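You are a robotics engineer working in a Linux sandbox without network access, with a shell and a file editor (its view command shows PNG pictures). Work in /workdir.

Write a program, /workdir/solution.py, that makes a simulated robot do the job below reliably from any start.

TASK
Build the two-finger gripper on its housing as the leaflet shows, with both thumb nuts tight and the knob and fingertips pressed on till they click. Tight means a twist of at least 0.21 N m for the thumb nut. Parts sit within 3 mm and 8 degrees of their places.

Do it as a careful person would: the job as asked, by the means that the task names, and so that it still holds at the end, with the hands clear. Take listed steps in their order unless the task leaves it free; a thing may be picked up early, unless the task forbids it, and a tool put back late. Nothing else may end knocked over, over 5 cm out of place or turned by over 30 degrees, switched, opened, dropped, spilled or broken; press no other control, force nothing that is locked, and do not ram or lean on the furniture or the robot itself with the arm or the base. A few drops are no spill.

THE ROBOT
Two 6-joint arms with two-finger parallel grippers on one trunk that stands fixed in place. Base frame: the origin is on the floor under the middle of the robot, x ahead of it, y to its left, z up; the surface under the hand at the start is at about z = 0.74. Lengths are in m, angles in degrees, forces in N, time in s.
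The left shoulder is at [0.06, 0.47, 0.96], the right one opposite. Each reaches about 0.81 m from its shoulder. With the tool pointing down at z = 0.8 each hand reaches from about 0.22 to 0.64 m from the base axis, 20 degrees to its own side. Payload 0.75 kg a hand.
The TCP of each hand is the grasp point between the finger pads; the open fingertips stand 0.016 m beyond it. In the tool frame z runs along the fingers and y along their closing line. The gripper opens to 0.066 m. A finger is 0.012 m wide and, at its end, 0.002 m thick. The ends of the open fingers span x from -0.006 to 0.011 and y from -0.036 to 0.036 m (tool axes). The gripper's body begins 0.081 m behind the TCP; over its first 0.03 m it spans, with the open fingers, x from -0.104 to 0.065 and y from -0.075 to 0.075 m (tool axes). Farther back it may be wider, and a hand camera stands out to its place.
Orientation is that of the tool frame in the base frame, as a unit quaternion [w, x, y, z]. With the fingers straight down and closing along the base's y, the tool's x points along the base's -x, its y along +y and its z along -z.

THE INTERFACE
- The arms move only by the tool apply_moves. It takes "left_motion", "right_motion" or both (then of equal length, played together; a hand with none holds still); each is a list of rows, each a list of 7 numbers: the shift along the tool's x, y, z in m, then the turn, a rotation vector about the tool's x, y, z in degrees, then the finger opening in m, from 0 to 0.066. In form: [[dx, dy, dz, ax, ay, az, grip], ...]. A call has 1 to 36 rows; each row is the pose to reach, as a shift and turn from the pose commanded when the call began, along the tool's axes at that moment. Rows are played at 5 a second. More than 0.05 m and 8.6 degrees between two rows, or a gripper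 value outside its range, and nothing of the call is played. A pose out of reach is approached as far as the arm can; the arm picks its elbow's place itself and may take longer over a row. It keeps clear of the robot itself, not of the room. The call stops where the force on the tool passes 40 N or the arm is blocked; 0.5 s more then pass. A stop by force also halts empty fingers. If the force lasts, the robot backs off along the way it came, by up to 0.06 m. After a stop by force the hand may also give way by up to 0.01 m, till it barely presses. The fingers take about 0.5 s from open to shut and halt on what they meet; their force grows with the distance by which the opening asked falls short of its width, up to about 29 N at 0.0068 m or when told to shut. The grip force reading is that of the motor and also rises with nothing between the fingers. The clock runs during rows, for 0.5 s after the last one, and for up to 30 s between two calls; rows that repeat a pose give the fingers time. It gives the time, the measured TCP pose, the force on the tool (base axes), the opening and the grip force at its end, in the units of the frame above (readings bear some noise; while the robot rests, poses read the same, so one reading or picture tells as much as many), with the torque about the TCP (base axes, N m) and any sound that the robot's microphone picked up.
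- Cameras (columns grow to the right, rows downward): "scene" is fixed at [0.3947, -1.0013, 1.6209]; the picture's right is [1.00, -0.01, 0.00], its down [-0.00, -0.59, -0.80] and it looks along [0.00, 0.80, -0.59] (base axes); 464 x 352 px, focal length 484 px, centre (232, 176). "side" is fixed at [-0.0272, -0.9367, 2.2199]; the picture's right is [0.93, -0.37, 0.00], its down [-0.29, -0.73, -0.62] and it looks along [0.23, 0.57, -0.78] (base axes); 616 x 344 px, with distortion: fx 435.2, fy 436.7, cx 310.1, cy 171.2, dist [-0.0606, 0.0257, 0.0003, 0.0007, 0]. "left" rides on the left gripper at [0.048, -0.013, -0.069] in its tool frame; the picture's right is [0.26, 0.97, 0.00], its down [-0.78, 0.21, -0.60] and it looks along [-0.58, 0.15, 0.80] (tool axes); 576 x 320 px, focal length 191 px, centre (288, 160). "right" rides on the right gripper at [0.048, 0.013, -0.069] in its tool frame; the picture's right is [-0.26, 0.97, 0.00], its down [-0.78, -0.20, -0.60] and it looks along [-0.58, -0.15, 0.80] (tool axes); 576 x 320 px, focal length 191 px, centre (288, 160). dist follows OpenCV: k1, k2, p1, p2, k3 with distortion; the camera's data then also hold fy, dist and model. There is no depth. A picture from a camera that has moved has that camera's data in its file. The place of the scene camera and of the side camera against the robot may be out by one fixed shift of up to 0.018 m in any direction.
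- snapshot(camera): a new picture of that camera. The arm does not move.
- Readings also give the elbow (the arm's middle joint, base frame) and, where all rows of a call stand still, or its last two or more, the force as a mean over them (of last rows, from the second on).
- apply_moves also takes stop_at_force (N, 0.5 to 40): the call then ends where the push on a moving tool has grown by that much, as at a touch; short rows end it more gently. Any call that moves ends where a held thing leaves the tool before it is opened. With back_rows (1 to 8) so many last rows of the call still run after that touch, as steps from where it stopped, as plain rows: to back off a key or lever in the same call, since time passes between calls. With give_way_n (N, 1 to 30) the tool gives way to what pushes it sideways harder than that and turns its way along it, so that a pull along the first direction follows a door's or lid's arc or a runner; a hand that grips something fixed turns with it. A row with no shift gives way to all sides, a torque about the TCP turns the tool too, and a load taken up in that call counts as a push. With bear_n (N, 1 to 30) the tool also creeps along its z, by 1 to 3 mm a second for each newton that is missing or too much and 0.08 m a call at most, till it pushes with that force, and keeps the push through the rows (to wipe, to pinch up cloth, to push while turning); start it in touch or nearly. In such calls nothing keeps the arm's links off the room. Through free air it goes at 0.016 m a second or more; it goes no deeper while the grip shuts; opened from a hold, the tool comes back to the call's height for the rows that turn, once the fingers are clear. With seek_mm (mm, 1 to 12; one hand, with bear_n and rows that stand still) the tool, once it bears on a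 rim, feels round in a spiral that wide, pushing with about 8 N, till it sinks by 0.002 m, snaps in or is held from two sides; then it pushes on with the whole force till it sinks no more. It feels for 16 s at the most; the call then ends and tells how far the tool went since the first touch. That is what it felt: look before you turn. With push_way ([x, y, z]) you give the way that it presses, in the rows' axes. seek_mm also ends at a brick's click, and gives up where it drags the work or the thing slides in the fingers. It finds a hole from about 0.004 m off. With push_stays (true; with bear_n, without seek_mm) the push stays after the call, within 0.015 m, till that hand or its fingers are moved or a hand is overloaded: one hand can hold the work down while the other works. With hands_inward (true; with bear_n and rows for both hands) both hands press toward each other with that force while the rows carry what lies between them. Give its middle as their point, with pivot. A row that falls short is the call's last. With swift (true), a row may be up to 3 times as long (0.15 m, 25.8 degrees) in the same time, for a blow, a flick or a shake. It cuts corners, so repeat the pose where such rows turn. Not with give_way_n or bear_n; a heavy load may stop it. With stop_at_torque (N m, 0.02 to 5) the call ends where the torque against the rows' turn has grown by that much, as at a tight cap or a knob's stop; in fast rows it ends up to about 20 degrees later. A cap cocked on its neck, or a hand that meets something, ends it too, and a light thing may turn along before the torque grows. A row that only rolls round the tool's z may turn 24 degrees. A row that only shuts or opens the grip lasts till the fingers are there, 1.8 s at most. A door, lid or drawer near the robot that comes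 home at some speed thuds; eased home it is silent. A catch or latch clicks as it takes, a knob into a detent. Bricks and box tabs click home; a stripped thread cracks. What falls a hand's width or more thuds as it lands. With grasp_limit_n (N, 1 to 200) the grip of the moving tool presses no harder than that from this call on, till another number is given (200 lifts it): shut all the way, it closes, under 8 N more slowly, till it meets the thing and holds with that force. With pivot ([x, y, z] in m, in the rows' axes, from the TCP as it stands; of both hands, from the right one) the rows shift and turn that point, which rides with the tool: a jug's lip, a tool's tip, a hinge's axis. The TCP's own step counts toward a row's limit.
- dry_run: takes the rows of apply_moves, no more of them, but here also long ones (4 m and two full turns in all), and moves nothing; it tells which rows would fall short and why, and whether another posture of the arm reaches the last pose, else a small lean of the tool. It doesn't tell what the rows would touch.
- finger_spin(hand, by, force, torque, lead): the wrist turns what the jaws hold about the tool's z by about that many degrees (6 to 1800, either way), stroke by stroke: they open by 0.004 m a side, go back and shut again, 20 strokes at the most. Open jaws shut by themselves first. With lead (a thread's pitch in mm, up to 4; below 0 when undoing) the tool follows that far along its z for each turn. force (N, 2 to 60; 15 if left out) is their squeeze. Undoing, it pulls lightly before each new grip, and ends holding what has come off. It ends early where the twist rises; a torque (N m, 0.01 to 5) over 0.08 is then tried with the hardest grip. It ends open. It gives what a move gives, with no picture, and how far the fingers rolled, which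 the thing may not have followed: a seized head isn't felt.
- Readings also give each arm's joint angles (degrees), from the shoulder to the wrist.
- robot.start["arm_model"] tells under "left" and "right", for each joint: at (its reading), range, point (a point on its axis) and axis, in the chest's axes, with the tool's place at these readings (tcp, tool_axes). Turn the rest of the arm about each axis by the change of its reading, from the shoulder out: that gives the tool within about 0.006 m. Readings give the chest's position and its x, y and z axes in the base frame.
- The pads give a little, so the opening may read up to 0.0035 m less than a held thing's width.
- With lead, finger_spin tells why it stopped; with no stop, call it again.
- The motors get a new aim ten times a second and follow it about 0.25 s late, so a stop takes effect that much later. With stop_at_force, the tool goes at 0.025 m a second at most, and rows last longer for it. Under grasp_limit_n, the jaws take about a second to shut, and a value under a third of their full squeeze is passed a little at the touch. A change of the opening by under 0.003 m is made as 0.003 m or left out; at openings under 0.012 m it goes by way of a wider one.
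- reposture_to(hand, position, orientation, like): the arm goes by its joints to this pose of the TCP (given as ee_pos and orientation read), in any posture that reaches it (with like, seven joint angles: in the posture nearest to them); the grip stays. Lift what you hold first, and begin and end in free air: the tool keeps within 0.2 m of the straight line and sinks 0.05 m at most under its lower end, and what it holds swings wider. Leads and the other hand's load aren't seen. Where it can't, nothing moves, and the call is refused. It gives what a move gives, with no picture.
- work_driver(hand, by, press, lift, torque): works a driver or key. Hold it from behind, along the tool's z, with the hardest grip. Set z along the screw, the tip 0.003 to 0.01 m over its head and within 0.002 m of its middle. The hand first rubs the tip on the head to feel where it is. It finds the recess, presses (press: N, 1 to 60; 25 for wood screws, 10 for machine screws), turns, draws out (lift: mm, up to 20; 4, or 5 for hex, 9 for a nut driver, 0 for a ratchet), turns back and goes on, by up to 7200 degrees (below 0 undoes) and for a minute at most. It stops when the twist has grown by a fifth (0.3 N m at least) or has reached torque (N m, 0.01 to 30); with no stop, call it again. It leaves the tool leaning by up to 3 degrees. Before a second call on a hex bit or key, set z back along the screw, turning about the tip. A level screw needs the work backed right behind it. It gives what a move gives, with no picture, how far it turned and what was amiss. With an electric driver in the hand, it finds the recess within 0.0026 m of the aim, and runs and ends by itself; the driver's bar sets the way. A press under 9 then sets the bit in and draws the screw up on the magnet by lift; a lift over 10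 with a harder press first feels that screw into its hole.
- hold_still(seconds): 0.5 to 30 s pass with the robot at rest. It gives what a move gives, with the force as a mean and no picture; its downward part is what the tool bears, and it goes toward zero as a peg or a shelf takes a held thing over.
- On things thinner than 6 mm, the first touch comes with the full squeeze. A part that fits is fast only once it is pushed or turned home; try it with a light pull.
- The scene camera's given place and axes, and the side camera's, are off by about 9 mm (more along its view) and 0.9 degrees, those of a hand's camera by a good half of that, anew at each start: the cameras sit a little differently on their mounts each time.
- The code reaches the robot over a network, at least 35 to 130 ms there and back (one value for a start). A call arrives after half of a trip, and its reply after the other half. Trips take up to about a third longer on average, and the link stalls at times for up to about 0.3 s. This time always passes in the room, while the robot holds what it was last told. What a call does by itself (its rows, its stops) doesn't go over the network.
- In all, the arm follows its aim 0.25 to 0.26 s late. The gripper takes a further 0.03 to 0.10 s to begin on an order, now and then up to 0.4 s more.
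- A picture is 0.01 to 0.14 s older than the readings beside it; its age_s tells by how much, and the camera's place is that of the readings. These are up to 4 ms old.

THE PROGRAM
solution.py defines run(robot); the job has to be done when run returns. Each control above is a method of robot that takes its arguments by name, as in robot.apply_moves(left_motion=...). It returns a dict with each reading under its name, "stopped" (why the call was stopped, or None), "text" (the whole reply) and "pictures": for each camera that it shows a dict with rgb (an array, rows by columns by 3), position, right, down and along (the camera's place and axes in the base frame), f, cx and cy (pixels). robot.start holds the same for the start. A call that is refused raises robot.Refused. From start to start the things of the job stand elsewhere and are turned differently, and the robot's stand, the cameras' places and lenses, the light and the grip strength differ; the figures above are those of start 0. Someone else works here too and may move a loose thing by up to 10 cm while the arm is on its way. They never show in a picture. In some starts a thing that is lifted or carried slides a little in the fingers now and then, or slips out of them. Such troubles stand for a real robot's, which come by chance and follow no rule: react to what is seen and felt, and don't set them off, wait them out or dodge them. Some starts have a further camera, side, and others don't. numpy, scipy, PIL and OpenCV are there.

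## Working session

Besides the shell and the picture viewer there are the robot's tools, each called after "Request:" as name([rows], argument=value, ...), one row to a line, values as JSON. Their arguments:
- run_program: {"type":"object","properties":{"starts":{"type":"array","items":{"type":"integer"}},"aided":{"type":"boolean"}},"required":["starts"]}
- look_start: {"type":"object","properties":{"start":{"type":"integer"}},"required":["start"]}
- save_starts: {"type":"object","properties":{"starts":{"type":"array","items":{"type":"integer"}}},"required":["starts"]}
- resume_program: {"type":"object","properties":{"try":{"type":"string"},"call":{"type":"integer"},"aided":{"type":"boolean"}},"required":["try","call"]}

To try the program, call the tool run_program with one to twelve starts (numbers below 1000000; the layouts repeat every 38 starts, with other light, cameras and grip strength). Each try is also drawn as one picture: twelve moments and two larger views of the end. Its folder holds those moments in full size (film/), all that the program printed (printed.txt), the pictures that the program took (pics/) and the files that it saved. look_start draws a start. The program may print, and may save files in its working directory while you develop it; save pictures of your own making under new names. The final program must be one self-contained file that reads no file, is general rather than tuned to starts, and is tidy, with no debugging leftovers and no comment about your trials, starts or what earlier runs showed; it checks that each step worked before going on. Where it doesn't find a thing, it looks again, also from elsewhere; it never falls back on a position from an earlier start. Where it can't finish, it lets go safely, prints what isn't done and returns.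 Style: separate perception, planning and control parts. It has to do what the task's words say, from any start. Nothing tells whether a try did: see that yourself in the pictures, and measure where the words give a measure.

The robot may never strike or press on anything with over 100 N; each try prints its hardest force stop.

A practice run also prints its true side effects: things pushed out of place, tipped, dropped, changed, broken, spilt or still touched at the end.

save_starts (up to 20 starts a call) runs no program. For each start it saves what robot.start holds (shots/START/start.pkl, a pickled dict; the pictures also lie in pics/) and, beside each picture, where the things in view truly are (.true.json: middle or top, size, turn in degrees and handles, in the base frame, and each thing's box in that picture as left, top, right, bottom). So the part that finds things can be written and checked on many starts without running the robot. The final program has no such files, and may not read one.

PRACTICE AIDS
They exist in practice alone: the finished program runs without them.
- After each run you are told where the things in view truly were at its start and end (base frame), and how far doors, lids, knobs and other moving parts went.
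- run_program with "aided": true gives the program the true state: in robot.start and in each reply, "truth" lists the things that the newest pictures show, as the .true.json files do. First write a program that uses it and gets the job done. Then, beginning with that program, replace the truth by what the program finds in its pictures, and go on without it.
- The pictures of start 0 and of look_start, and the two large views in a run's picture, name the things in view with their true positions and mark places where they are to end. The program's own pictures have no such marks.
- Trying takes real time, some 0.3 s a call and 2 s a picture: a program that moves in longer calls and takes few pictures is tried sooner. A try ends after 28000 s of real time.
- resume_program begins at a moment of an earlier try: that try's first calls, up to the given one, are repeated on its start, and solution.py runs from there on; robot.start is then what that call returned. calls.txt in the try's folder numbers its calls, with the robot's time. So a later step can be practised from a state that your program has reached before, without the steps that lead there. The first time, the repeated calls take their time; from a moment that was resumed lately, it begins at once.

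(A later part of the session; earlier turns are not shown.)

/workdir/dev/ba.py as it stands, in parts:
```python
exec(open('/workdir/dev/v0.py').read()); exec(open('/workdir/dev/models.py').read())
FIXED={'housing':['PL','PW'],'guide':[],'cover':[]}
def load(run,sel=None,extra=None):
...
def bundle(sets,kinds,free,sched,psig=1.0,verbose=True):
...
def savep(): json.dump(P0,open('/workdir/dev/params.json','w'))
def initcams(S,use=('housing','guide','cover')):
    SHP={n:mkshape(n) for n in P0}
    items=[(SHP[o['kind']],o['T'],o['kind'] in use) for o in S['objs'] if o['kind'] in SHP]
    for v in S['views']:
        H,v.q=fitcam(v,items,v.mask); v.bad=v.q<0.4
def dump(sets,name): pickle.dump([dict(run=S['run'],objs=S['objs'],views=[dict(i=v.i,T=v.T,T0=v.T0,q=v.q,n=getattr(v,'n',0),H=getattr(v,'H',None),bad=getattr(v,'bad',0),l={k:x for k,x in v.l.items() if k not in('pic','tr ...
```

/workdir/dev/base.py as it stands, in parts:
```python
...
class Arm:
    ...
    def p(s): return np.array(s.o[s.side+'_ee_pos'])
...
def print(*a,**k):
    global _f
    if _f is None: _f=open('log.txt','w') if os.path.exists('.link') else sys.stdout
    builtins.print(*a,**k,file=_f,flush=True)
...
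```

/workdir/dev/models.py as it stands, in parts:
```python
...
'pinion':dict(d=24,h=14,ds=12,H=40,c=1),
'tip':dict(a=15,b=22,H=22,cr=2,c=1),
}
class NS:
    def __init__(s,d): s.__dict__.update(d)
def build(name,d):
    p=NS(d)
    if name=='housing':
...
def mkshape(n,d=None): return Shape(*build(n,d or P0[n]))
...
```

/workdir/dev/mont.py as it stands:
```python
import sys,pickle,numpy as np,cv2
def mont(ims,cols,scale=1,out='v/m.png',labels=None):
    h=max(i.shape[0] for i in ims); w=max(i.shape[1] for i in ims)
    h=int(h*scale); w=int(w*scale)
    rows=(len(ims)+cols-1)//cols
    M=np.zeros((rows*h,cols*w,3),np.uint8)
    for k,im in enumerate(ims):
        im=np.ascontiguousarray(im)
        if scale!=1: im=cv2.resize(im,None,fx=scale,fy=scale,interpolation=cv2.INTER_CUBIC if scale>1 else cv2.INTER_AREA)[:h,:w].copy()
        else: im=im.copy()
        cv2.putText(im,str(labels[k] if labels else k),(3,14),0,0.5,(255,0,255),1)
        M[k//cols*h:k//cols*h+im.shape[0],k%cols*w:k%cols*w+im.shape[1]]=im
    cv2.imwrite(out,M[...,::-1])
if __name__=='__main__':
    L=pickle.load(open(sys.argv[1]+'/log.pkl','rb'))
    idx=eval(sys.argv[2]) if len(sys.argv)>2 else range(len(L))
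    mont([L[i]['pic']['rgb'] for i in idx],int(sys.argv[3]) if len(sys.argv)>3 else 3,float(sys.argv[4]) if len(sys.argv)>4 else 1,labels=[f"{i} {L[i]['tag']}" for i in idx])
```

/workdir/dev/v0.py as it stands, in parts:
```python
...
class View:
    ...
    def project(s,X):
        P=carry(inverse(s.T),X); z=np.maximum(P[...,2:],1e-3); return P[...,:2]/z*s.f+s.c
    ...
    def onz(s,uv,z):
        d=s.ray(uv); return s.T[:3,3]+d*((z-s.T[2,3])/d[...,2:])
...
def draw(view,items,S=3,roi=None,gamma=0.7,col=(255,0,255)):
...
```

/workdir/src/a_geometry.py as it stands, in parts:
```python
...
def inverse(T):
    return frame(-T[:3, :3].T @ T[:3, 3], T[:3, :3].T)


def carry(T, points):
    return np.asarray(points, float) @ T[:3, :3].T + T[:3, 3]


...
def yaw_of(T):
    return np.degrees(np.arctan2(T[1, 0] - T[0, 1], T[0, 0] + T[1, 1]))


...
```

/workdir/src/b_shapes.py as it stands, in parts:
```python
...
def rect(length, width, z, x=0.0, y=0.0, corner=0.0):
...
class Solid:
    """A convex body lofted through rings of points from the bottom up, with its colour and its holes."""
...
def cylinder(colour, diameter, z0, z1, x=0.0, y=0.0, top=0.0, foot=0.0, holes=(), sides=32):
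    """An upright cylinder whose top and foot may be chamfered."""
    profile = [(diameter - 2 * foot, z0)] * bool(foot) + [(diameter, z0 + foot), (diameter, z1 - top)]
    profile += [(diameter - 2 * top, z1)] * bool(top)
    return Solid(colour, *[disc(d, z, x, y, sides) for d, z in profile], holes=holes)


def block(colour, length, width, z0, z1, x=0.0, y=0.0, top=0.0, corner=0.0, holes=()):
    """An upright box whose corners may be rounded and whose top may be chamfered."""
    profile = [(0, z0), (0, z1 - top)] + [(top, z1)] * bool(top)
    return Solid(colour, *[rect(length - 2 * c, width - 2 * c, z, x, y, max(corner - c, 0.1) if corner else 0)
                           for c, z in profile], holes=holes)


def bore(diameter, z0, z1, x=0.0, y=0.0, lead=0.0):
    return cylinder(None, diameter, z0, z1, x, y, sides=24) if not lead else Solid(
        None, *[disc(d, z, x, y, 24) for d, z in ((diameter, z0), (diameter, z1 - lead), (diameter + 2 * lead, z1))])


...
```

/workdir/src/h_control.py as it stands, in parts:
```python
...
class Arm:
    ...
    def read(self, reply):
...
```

View /workdir/v/m.png

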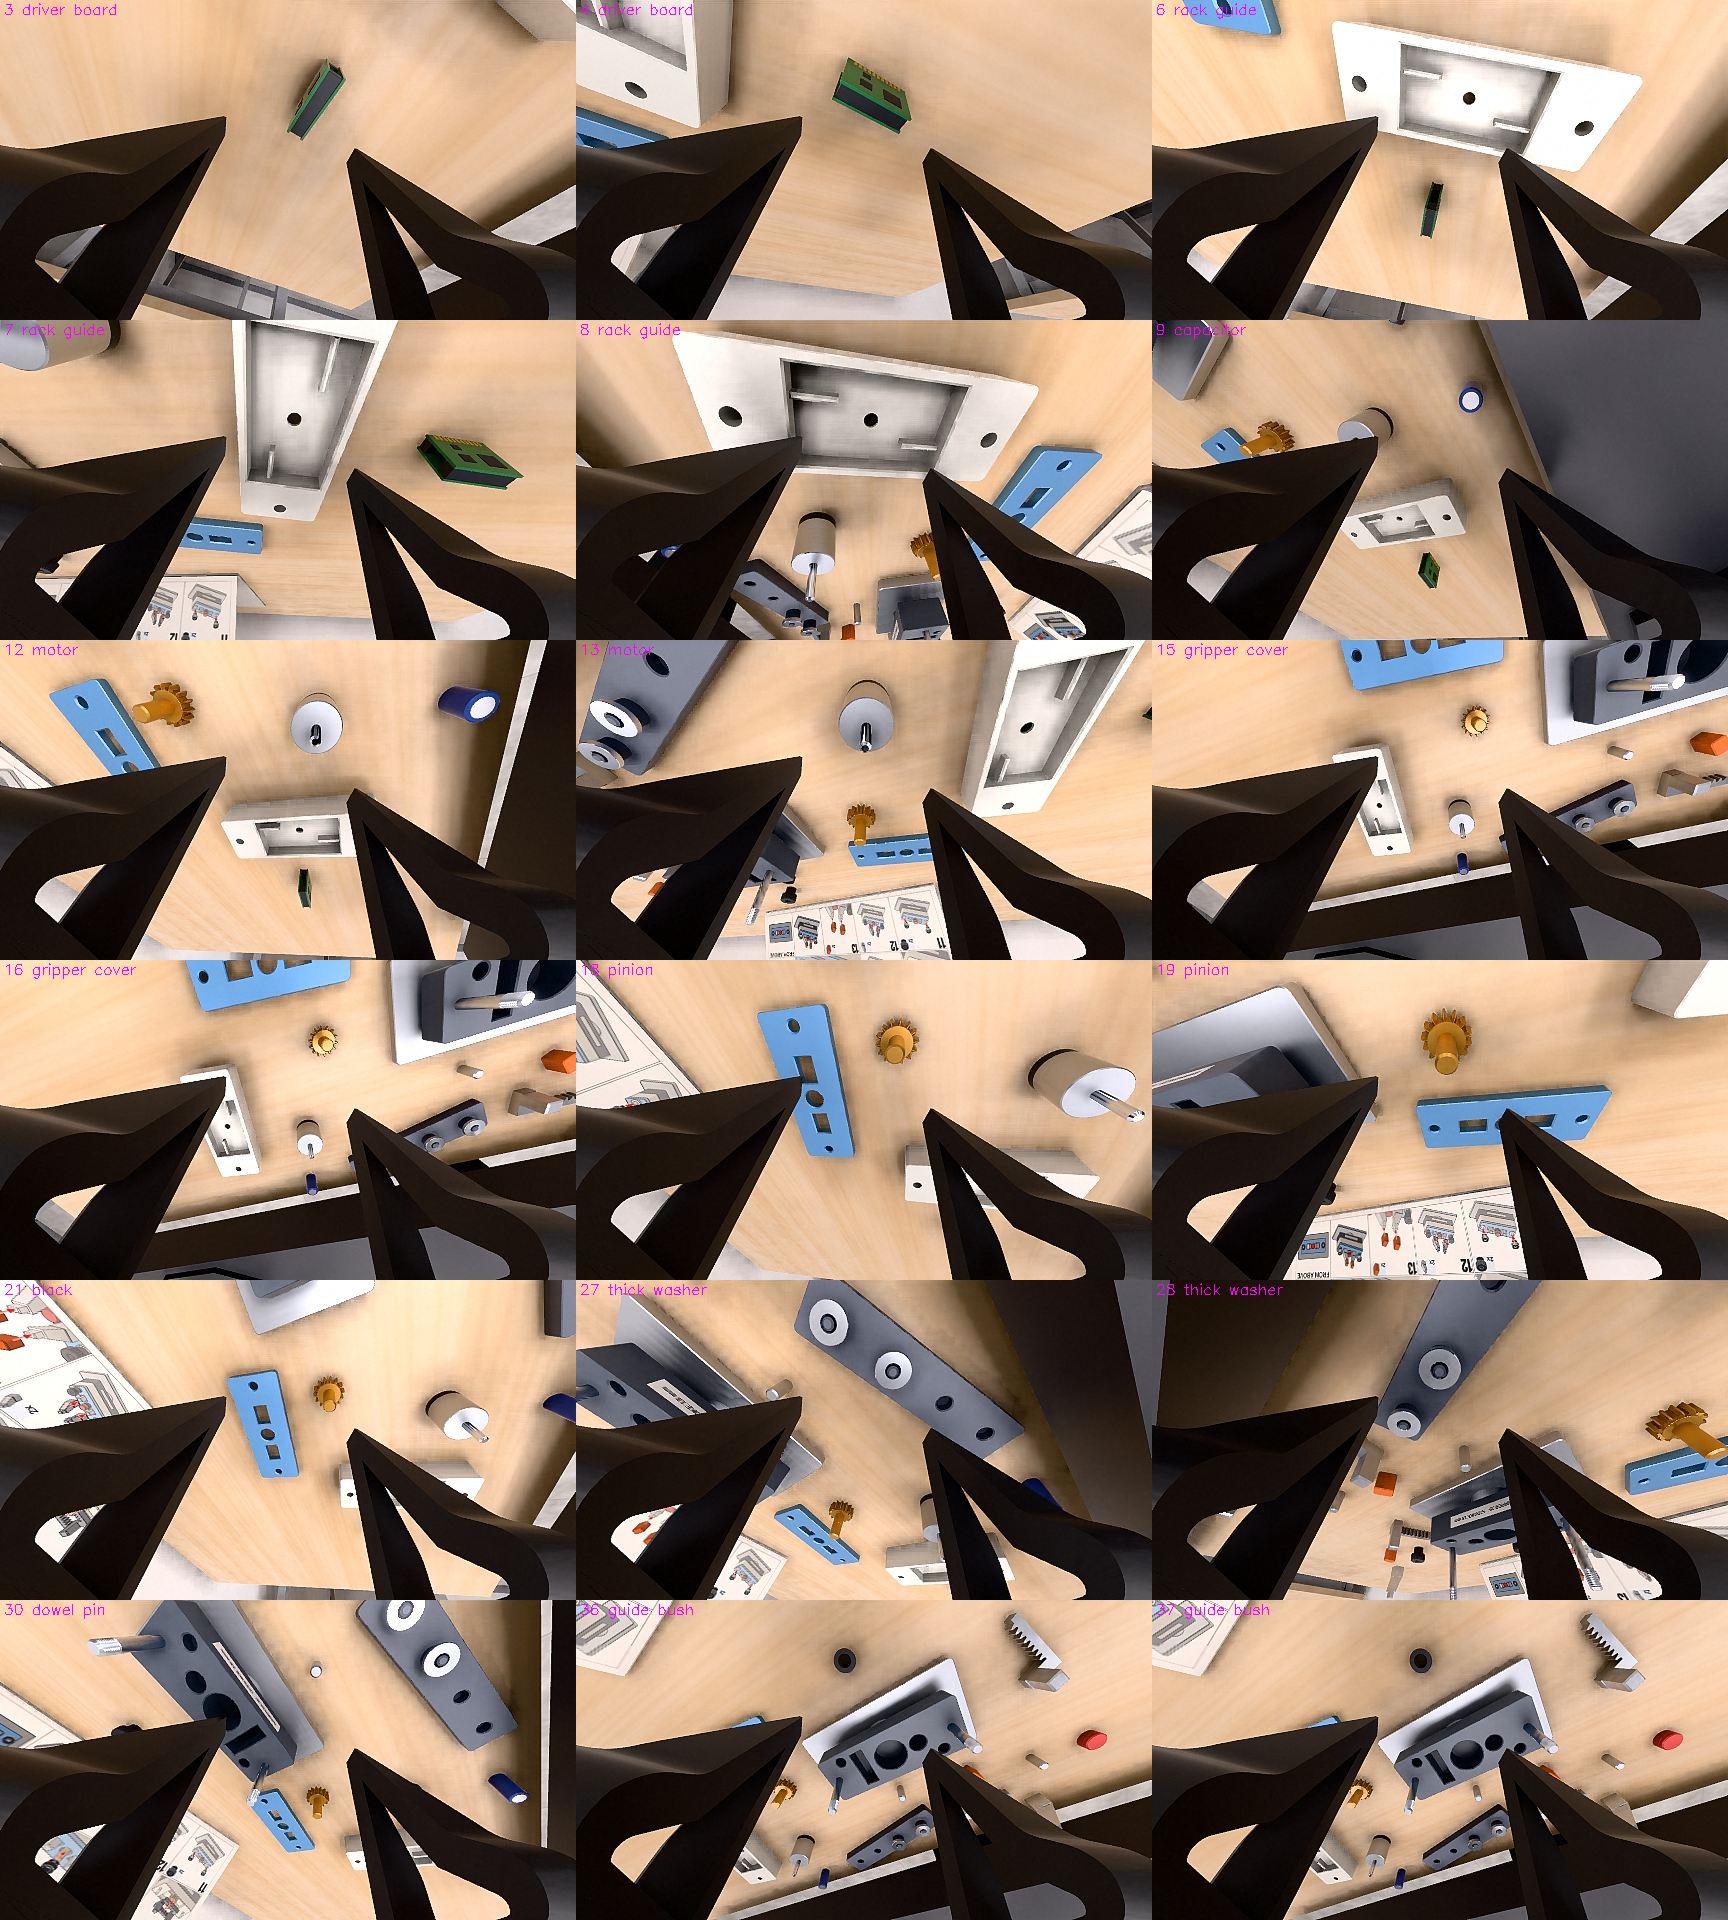

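```bash
cd /workdir; cat > dev/t7.py <<'E'
exec(open('/workdir/dev/ba.py').read())
S=load('008_start15'); initcams(S,('housing',))
print([round(v.q,1) for v in S['views']])
seen={}
for v in S['views']:
    for t in v.l['truth'] or []: seen.setdefault((t['name'],tuple(t['centre'])),t)
for k,t in seen.items(): print(t)
def loc(i,u,z): print(i,u,S['views'][i].q.round(2),S['views'][i].onz(np.array(u,float),z))
loc(36,(516,140),.753); loc(42,(216,88),.764); loc(42,(263,125),.76); loc(42,(119,195),.76); loc(51,(374,78),.764)
for u in((250,43),(317,89),(368,123),(409,153)): loc(27,u,.768 if u[0]<350 else .752)
E
python3 dev/t7.py
```

```text
[0, 0, np.float64(0.7), 0, 0, np.float64(0.7), 0, np.float64(0.8), np.float64(0.7), np.float64(0.7), np.float64(0.7), np.float64(0.7), 0, np.float64(0.5), np.float64(0.7), np.float64(0.8), np.float64(0.8), np.float64(0.7), 0, np.float64(0.6), np.float64(0.7), np.float64(0.7), np.float64(0.6), np.float64(0.8), np.float64(0.7), np.float64(0.7), np.float64(0.7), np.float64(0.7), np.float64(0.6), np.float64(0.7), np.float64(0.7), np.float64(0.7), np.float64(0.7), np.float64(0.8), np.float64(0.7), np.float64(0.8), np.float64(0.7), np.float64(0.7), np.float64(0.7), np.float64(0.7), 0, 0, np.float64(0.6), np.float64(0.7), 0, np.float64(0.7), np.float64(0.7), np.float64(0.3), np.float64(0.7), np.float64(0.7), 0, np.float64(0.7), np.float64(0.7), np.float64(0.5), 0, 0, np.float64(0.6), np.float64(0.5), np.float64(0.5), np.float64(0.4)]
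{'name': 'gripper housing', 'centre': [0.396, 0.038, 0.792], 'size': [0.19, 0.1, 0.104], 'yaw': -90.0, 'tilt': 0, 'foot_top_z': [0.74, 0.844]}
{'name': 'motor', 'centre': [0.288, 0.251, 0.772], 'size': [0.032, 0.032, 0.063], 'yaw': -118.0, 'tilt': 0, 'foot_top_z': [0.74, 0.803]}
{'name': 'driver board', 'centre': [0.36, 0.454, 0.756], 'size': [0.012, 0.04, 0.033], 'yaw': -9.0, 'tilt': 0, 'foot_top_z': [0.74, 0.773]}
{'name': 'capacitor', 'centre': [0.199, 0.27, 0.756], 'size': [0.016, 0.016, 0.032], 'yaw': -19.0, 'tilt': 0, 'foot_top_z': [0.74, 0.772]}
{'name': 'rack guide', 'centre': [0.333, 0.349, 0.755], 'size': [0.15, 0.056, 0.03], 'yaw': -9.0, 'tilt': 0, 'foot_top_z': [0.74, 0.77]}
{'name': 'gripper cover', 'centre': [0.479, 0.238, 0.744], 'size': [0.15, 0.056, 0.009], 'yaw': -98.0, 'tilt': 0, 'foot_top_z': [0.74, 0.749]}
{'name': 'pinion', 'centre': [0.395, 0.205, 0.76], 'size': [0.031, 0.032, 0.04], 'yaw': 32.0, 'tilt': 0, 'foot_top_z': [0.74, 0.78]}
{'name': 'guide bush', 'centre': [0.494, 0.038, 0.748], 'size': [0.022, 0.022, 0.017], 'yaw': 177.0, 'tilt': 0, 'foot_top_z': [0.74, 0.757]}
{'name': 'dowel pin', 'centre': [0.28, -0.113, 0.753], 'size': [0.01, 0.01, 0.026], 'yaw': -48.0, 'tilt': 0, 'foot_top_z': [0.74, 0.766]}
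{'name': 'toothed rack', 'centre': [0.251, -0.041, 0.76], 'size': [0.07, 0.031, 0.04], 'yaw': 89.0, 'tilt': 0, 'foot_top_z': [0.74, 0.78]}
{'name': 'thick washer', 'centre': [0.233, 0.099, 0.766], 'size': [0.023, 0.023, 0.004], 'yaw': -74.0, 'tilt': 0, 'foot_top_z': [0.764, 0.768]}
{'name': 'gripper finger', 'centre': [0.196, -0.106, 0.772], 'size': [0.028, 0.024, 0.065], 'yaw': -82.0, 'tilt': 0, 'foot_top_z': [0.74, 0.805]}
{'name': 'dowel pin', 'centre': [0.315, 0.057, 0.753], 'size': [0.01, 0.01, 0.026], 'yaw': 16.0, 'tilt': 0, 'foot_top_z': [0.74, 0.766]}
{'name': 'toothed rack', 'centre': [0.412, -0.12, 0.76], 'size': [0.07, 0.031, 0.04], 'yaw': -154.0, 'tilt': 0, 'foot_top_z': [0.74, 0.78]}
{'name': 'thick washer', 'centre': [0.246, 0.055, 0.766], 'size': [0.023, 0.023, 0.004], 'yaw': -74.0, 'tilt': 0, 'foot_top_z': [0.764, 0.768]}
{'name': 'gripper finger', 'centre': [0.561, -0.343, 0.772], 'size': [0.028, 0.024, 0.065], 'yaw': 4.0, 'tilt': 0, 'foot_top_z': [0.74, 0.805]}
36 (516, 140) 0.75 [ 0.2811 -0.1733  0.753 ]
42 (216, 88) 0.64 [ 0.494  -0.1932  0.764 ]
42 (263, 125) 0.64 [ 0.4647 -0.2451  0.76  ]
42 (119, 195) 0.64 [ 0.3052 -0.0495  0.76  ]
51 (374, 78) 0.71 [ 0.4932 -0.189   0.764 ]
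27 (250, 43) 0.68 [0.2467 0.0529 0.768 ]
27 (317, 89) 0.68 [0.2321 0.0976 0.768 ]
27 (368, 123) 0.68 [0.2201 0.144  0.752 ]
27 (409, 153) 0.68 [0.2078 0.1853 0.752 ]
```

```bash
cd /workdir; python3 - <<'E'
s=open('dev/models.py').read()
s=s.replace("""'tip':dict(a=15,b=22,H=22,cr=2,c=1),
""","""'tip':dict(a=15,b=22,H=22,cr=2,c=1),
'rack':dict(x0=-35,x1=35,yb=-15.5,yr=-9,yt=-4.5,h=12,px=-27,pa=15,pb=15,py=8,H=40,c=1,t0=-13,tw=4.8,tt=1.6),
'finger':dict(a=24,b=24,x=2,z1=22,a2=12,b2=20,x2=-8,z2=52,a3=8,b3=14,x3=-8,H=65),
'holder':dict(L=184,W=46,H=12,cr=5,dp=14,zp=24,dq=7,zq=30,dh=10,x1=23,x2=69),
'platform':dict(x=170,z0=30,z1=93),
""")
s=s.replace("""KIND={""","""    if name=='rack':
        teeth=[Solid('steel',*[np.array([[x-p.tw/2,p.yr,z],[x+p.tw/2,p.yr,z],[x+p.tt/2,p.yt,z],[x-p.tt/2,p.yt,z]]) for z in(0,p.h)]) for x in p.t0+2*np.pi*np.arange(8)]
        return [block('steel',p.x1-p.x0,p.yr-p.yb,0,p.h,(p.x0+p.x1)/2,(p.yr+p.yb)/2),block('steel',p.pa,p.pb,0,p.H,p.px,p.py,top=p.c)]+teeth
    if name=='finger':
        return [block('steel',p.a,p.b,0,p.z1,p.x),Solid('steel',rect(p.a,p.b,p.z1,p.x),rect(p.a2,p.b2,p.z2,p.x2)),block('steel',p.a3,p.b3,p.z2,p.H,p.x3)]
    if name=='holder':
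        return [block('slate',p.L,p.W,0,p.H,corner=p.cr,holes=[bore(p.dh,0,p.H,-p.x1),bore(p.dh,0,p.H,-p.x2)])]+[cylinder('slate',d,a,b,x,sides=16) for x in(p.x1,p.x2) for d,a,b in((p.dp,p.H,p.zp),(p.dq,p.zp,p.zq))]
    if name=='platform': return [block('black',100,1100,p.z0,p.z1,p.x-50)]
KIND={""")
open('dev/models.py','w').write(s)
s=open('dev/v0.py').read()
open('dev/v0.py','w').write(s)
E
cat > dev/crop.py <<'E'
def crops(S,o,n=6,px=300,over=True,maxd=0.3,others=False,pad=1.25):
    sh=mkshape(o['kind']); c=carry(o['T'],sh.middle); out=[]
    vs=[]
    for v in S['views']:
        if getattr(v,'bad',0): continue
        uv=v.project(c); d=np.linalg.norm(c-v.T[:3,3])
        if d<maxd and 20<uv[0]<556 and 15<uv[1]<305 and not v.mask[int(uv[1]),int(uv[0])] and carry(inverse(v.T),c)[2]>0.03: vs.append((d,v))
    for d,v in sorted(vs,key=lambda a:a[0])[:n]:
        uv=v.project(carry(o['T'],sh.corners)); m=(uv.min(0)+uv.max(0))/2; r=(uv.max(0)-uv.min(0)).max()/2*pad+3
        im=draw(v,[(sh,o['T'])] if over else [],px/(2*r),(m[0]-r,m[1]-r,m[0]+r,m[1]+r),gamma=0.8)[:px-1,:px-1]; out.append(im)
    return out+[np.zeros((px-1,px-1,3),np.uint8)]*(n-len(out))
E
cat > dev/t7.py <<'E'
exec(open('/workdir/dev/ba.py').read()); exec(open('/workdir/dev/crop.py').read())
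S=load('008_start15',extra=[('knob',.281,-.173,0),('nut',.4935,-.190,0),('tip',.4647,-.243,0),('tip',.305,-.0495,0),('holder',.2265,.1215,-74),('platform',0,0,0)]); initcams(S,('housing',))
for v in S['views']:
    if v.bad: v.T=v.T0.copy()
    v.bad=False
bundle([S],['housing','guide','cover','motor','capacitor','board','bush','pinion','holder','washer','knob','nut'],[],((24,10),(14,5),(7,2.5)))
bundle([S],['housing','guide','cover','motor','capacitor','board','bush','pinion','holder','washer','knob','nut','pin','platform'],['guide','cover','motor','capacitor','bush','holder','washer','knob','nut','platform'],((14,5),(14,5),(7,2.5),(7,2.5),(4,1.2),(4,1.2),(3,.8),(3,.8)),psig=2)
print([round(float(v.q),1) for v in S['views']])
for o in S['objs']: print(o['kind'],o['T'][:2,3],round(yaw_of(o['T']),1))
savep(); pickle.dump(S,open('dev/S15.pkl','wb'))
ims=[]
for k in('guide','cover','motor','holder','rack','finger'): ims+=crops(S,[o for o in S['objs'] if o['kind']==k][-1],6)
mont(ims,6)
E
time python3 dev/t7.py
```

```text
sg 10 rms 4.107807158353227 q 0.7284861363228831
sg 5 rms 1.9934666508437182 q 0.7256113589627387
sg 2.5 rms 1.12474808645267 q 0.7051832528974161
sg 5 rms 1.6230507712483924 q 0.7172949193201121
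sg 5 rms 1.6253023202314294 q 0.7213293820893125
sg 2.5 rms 0.8688408702362973 q 0.7087364523182703
sg 2.5 rms 0.8340789156190631 q 0.7231233959378469
sg 1.2 rms 0.5059222450785144 q 0.6841646927563201
sg 1.2 rms 0.4882922475799679 q 0.6926939221369111
sg 0.8 rms 0.4053582984966636 q 0.6724051593270014
sg 0.8 rms 0.40717724984388765 q 0.6726499334854128
guide L=150.41 W=55.94 H=28.99 cr=4.08? pl=78.62 pw=46.77 zf=28.81 lead=0.06 dh=8.61 hx=63.38 dc=0.59? rx=28.67? ry=9.97 rl=21.60? rw=-5.43 rz=23.46?
cover L=149.98 W=55.97 H=7.63 cr=3.96? hx=63.00 dh=8.79 dc=18.02 wx=27.91 wl=24.42 ww=15.67 lead=0.07
motor d=31.52 h=38.37 ds=0.47 H=60.21? band=7.18 c=0.80?
capacitor d=14.89 H=30.38? c=1.00? dt=11.00?
bush d=22.00? H=16.17? dn=16.42? zn=7.61? db=12.94?
holder L=182.58? W=39.83 H=13.37 cr=4.28? dp=17.31 zp=22.17? dq=9.03 zq=27.87 dh=10.58 x1=22.77 x2=68.15
washer d=23.30 H=0.55 db=3.06?
knob d=21.63 H=11.87? c=1.00?
nut d=26.91 H=22.92? dn=18.03? zn=12.75? db=9.10
platform x=175.77? z0=31.47? z1=94.57?
[0.7, 0.7, 0.7, 0.7, 0.7, 0.7, 0.8, 0.7, 0.7, 0.6, 0.7, 0.7, 0.7, 0.7, 0.7, 0.7, 0.7, 0.8, 0.7, 0.7, 0.7, 0.7, 0.7, 0.7, 0.7, 0.6, 0.6, 0.7, 0.2, 0.7, 0.7, 0.7, 0.7, 0.7, 0.7, 0.7, 0.7, 0.7, 0.7, 0.8, 0.2, 1.0, 0.7, 0.7, 0.7, 0.6, 0.6, 0.6, 0.7, 0.7, 0.7, 0.7, 0.7, 0.7, 0.6, 0.6, 0.7, 0.6, 0.6, 0.3]
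housing [0.3959 0.0381] -89.9
motor [0.2879 0.2509] -118.0
board [0.3601 0.4541] -9.0
capacitor [0.1989 0.27  ] -19.0
guide [0.3332 0.349 ] -9.0
cover [0.4789 0.2383] -98.0
pinion [0.3951 0.205 ] 32.0
bush [0.4941 0.0379] 177.0
pin [ 0.2799 -0.1131] -48.0
rack [ 0.251 -0.041] 89.0
washer [0.2331 0.099 ] -74.0
finger [ 0.196 -0.106] -82.0
pin [0.315  0.0568] 16.0
rack [ 0.412 -0.12 ] -154.0
washer [0.2459 0.0549] -74.0
finger [ 0.561 -0.343] 4.0
knob [ 0.2736 -0.179 ] 0.0
nut [ 0.4925 -0.1906] -0.6
tip [ 0.4647 -0.243 ] 0.0
tip [ 0.305  -0.0495] 0.0
holder [0.2267 0.1205] -74.0
platform [0.001  0.0009] -0.1
real	0m15.170s
user	0m15.040s
sys	0m0.497s
```

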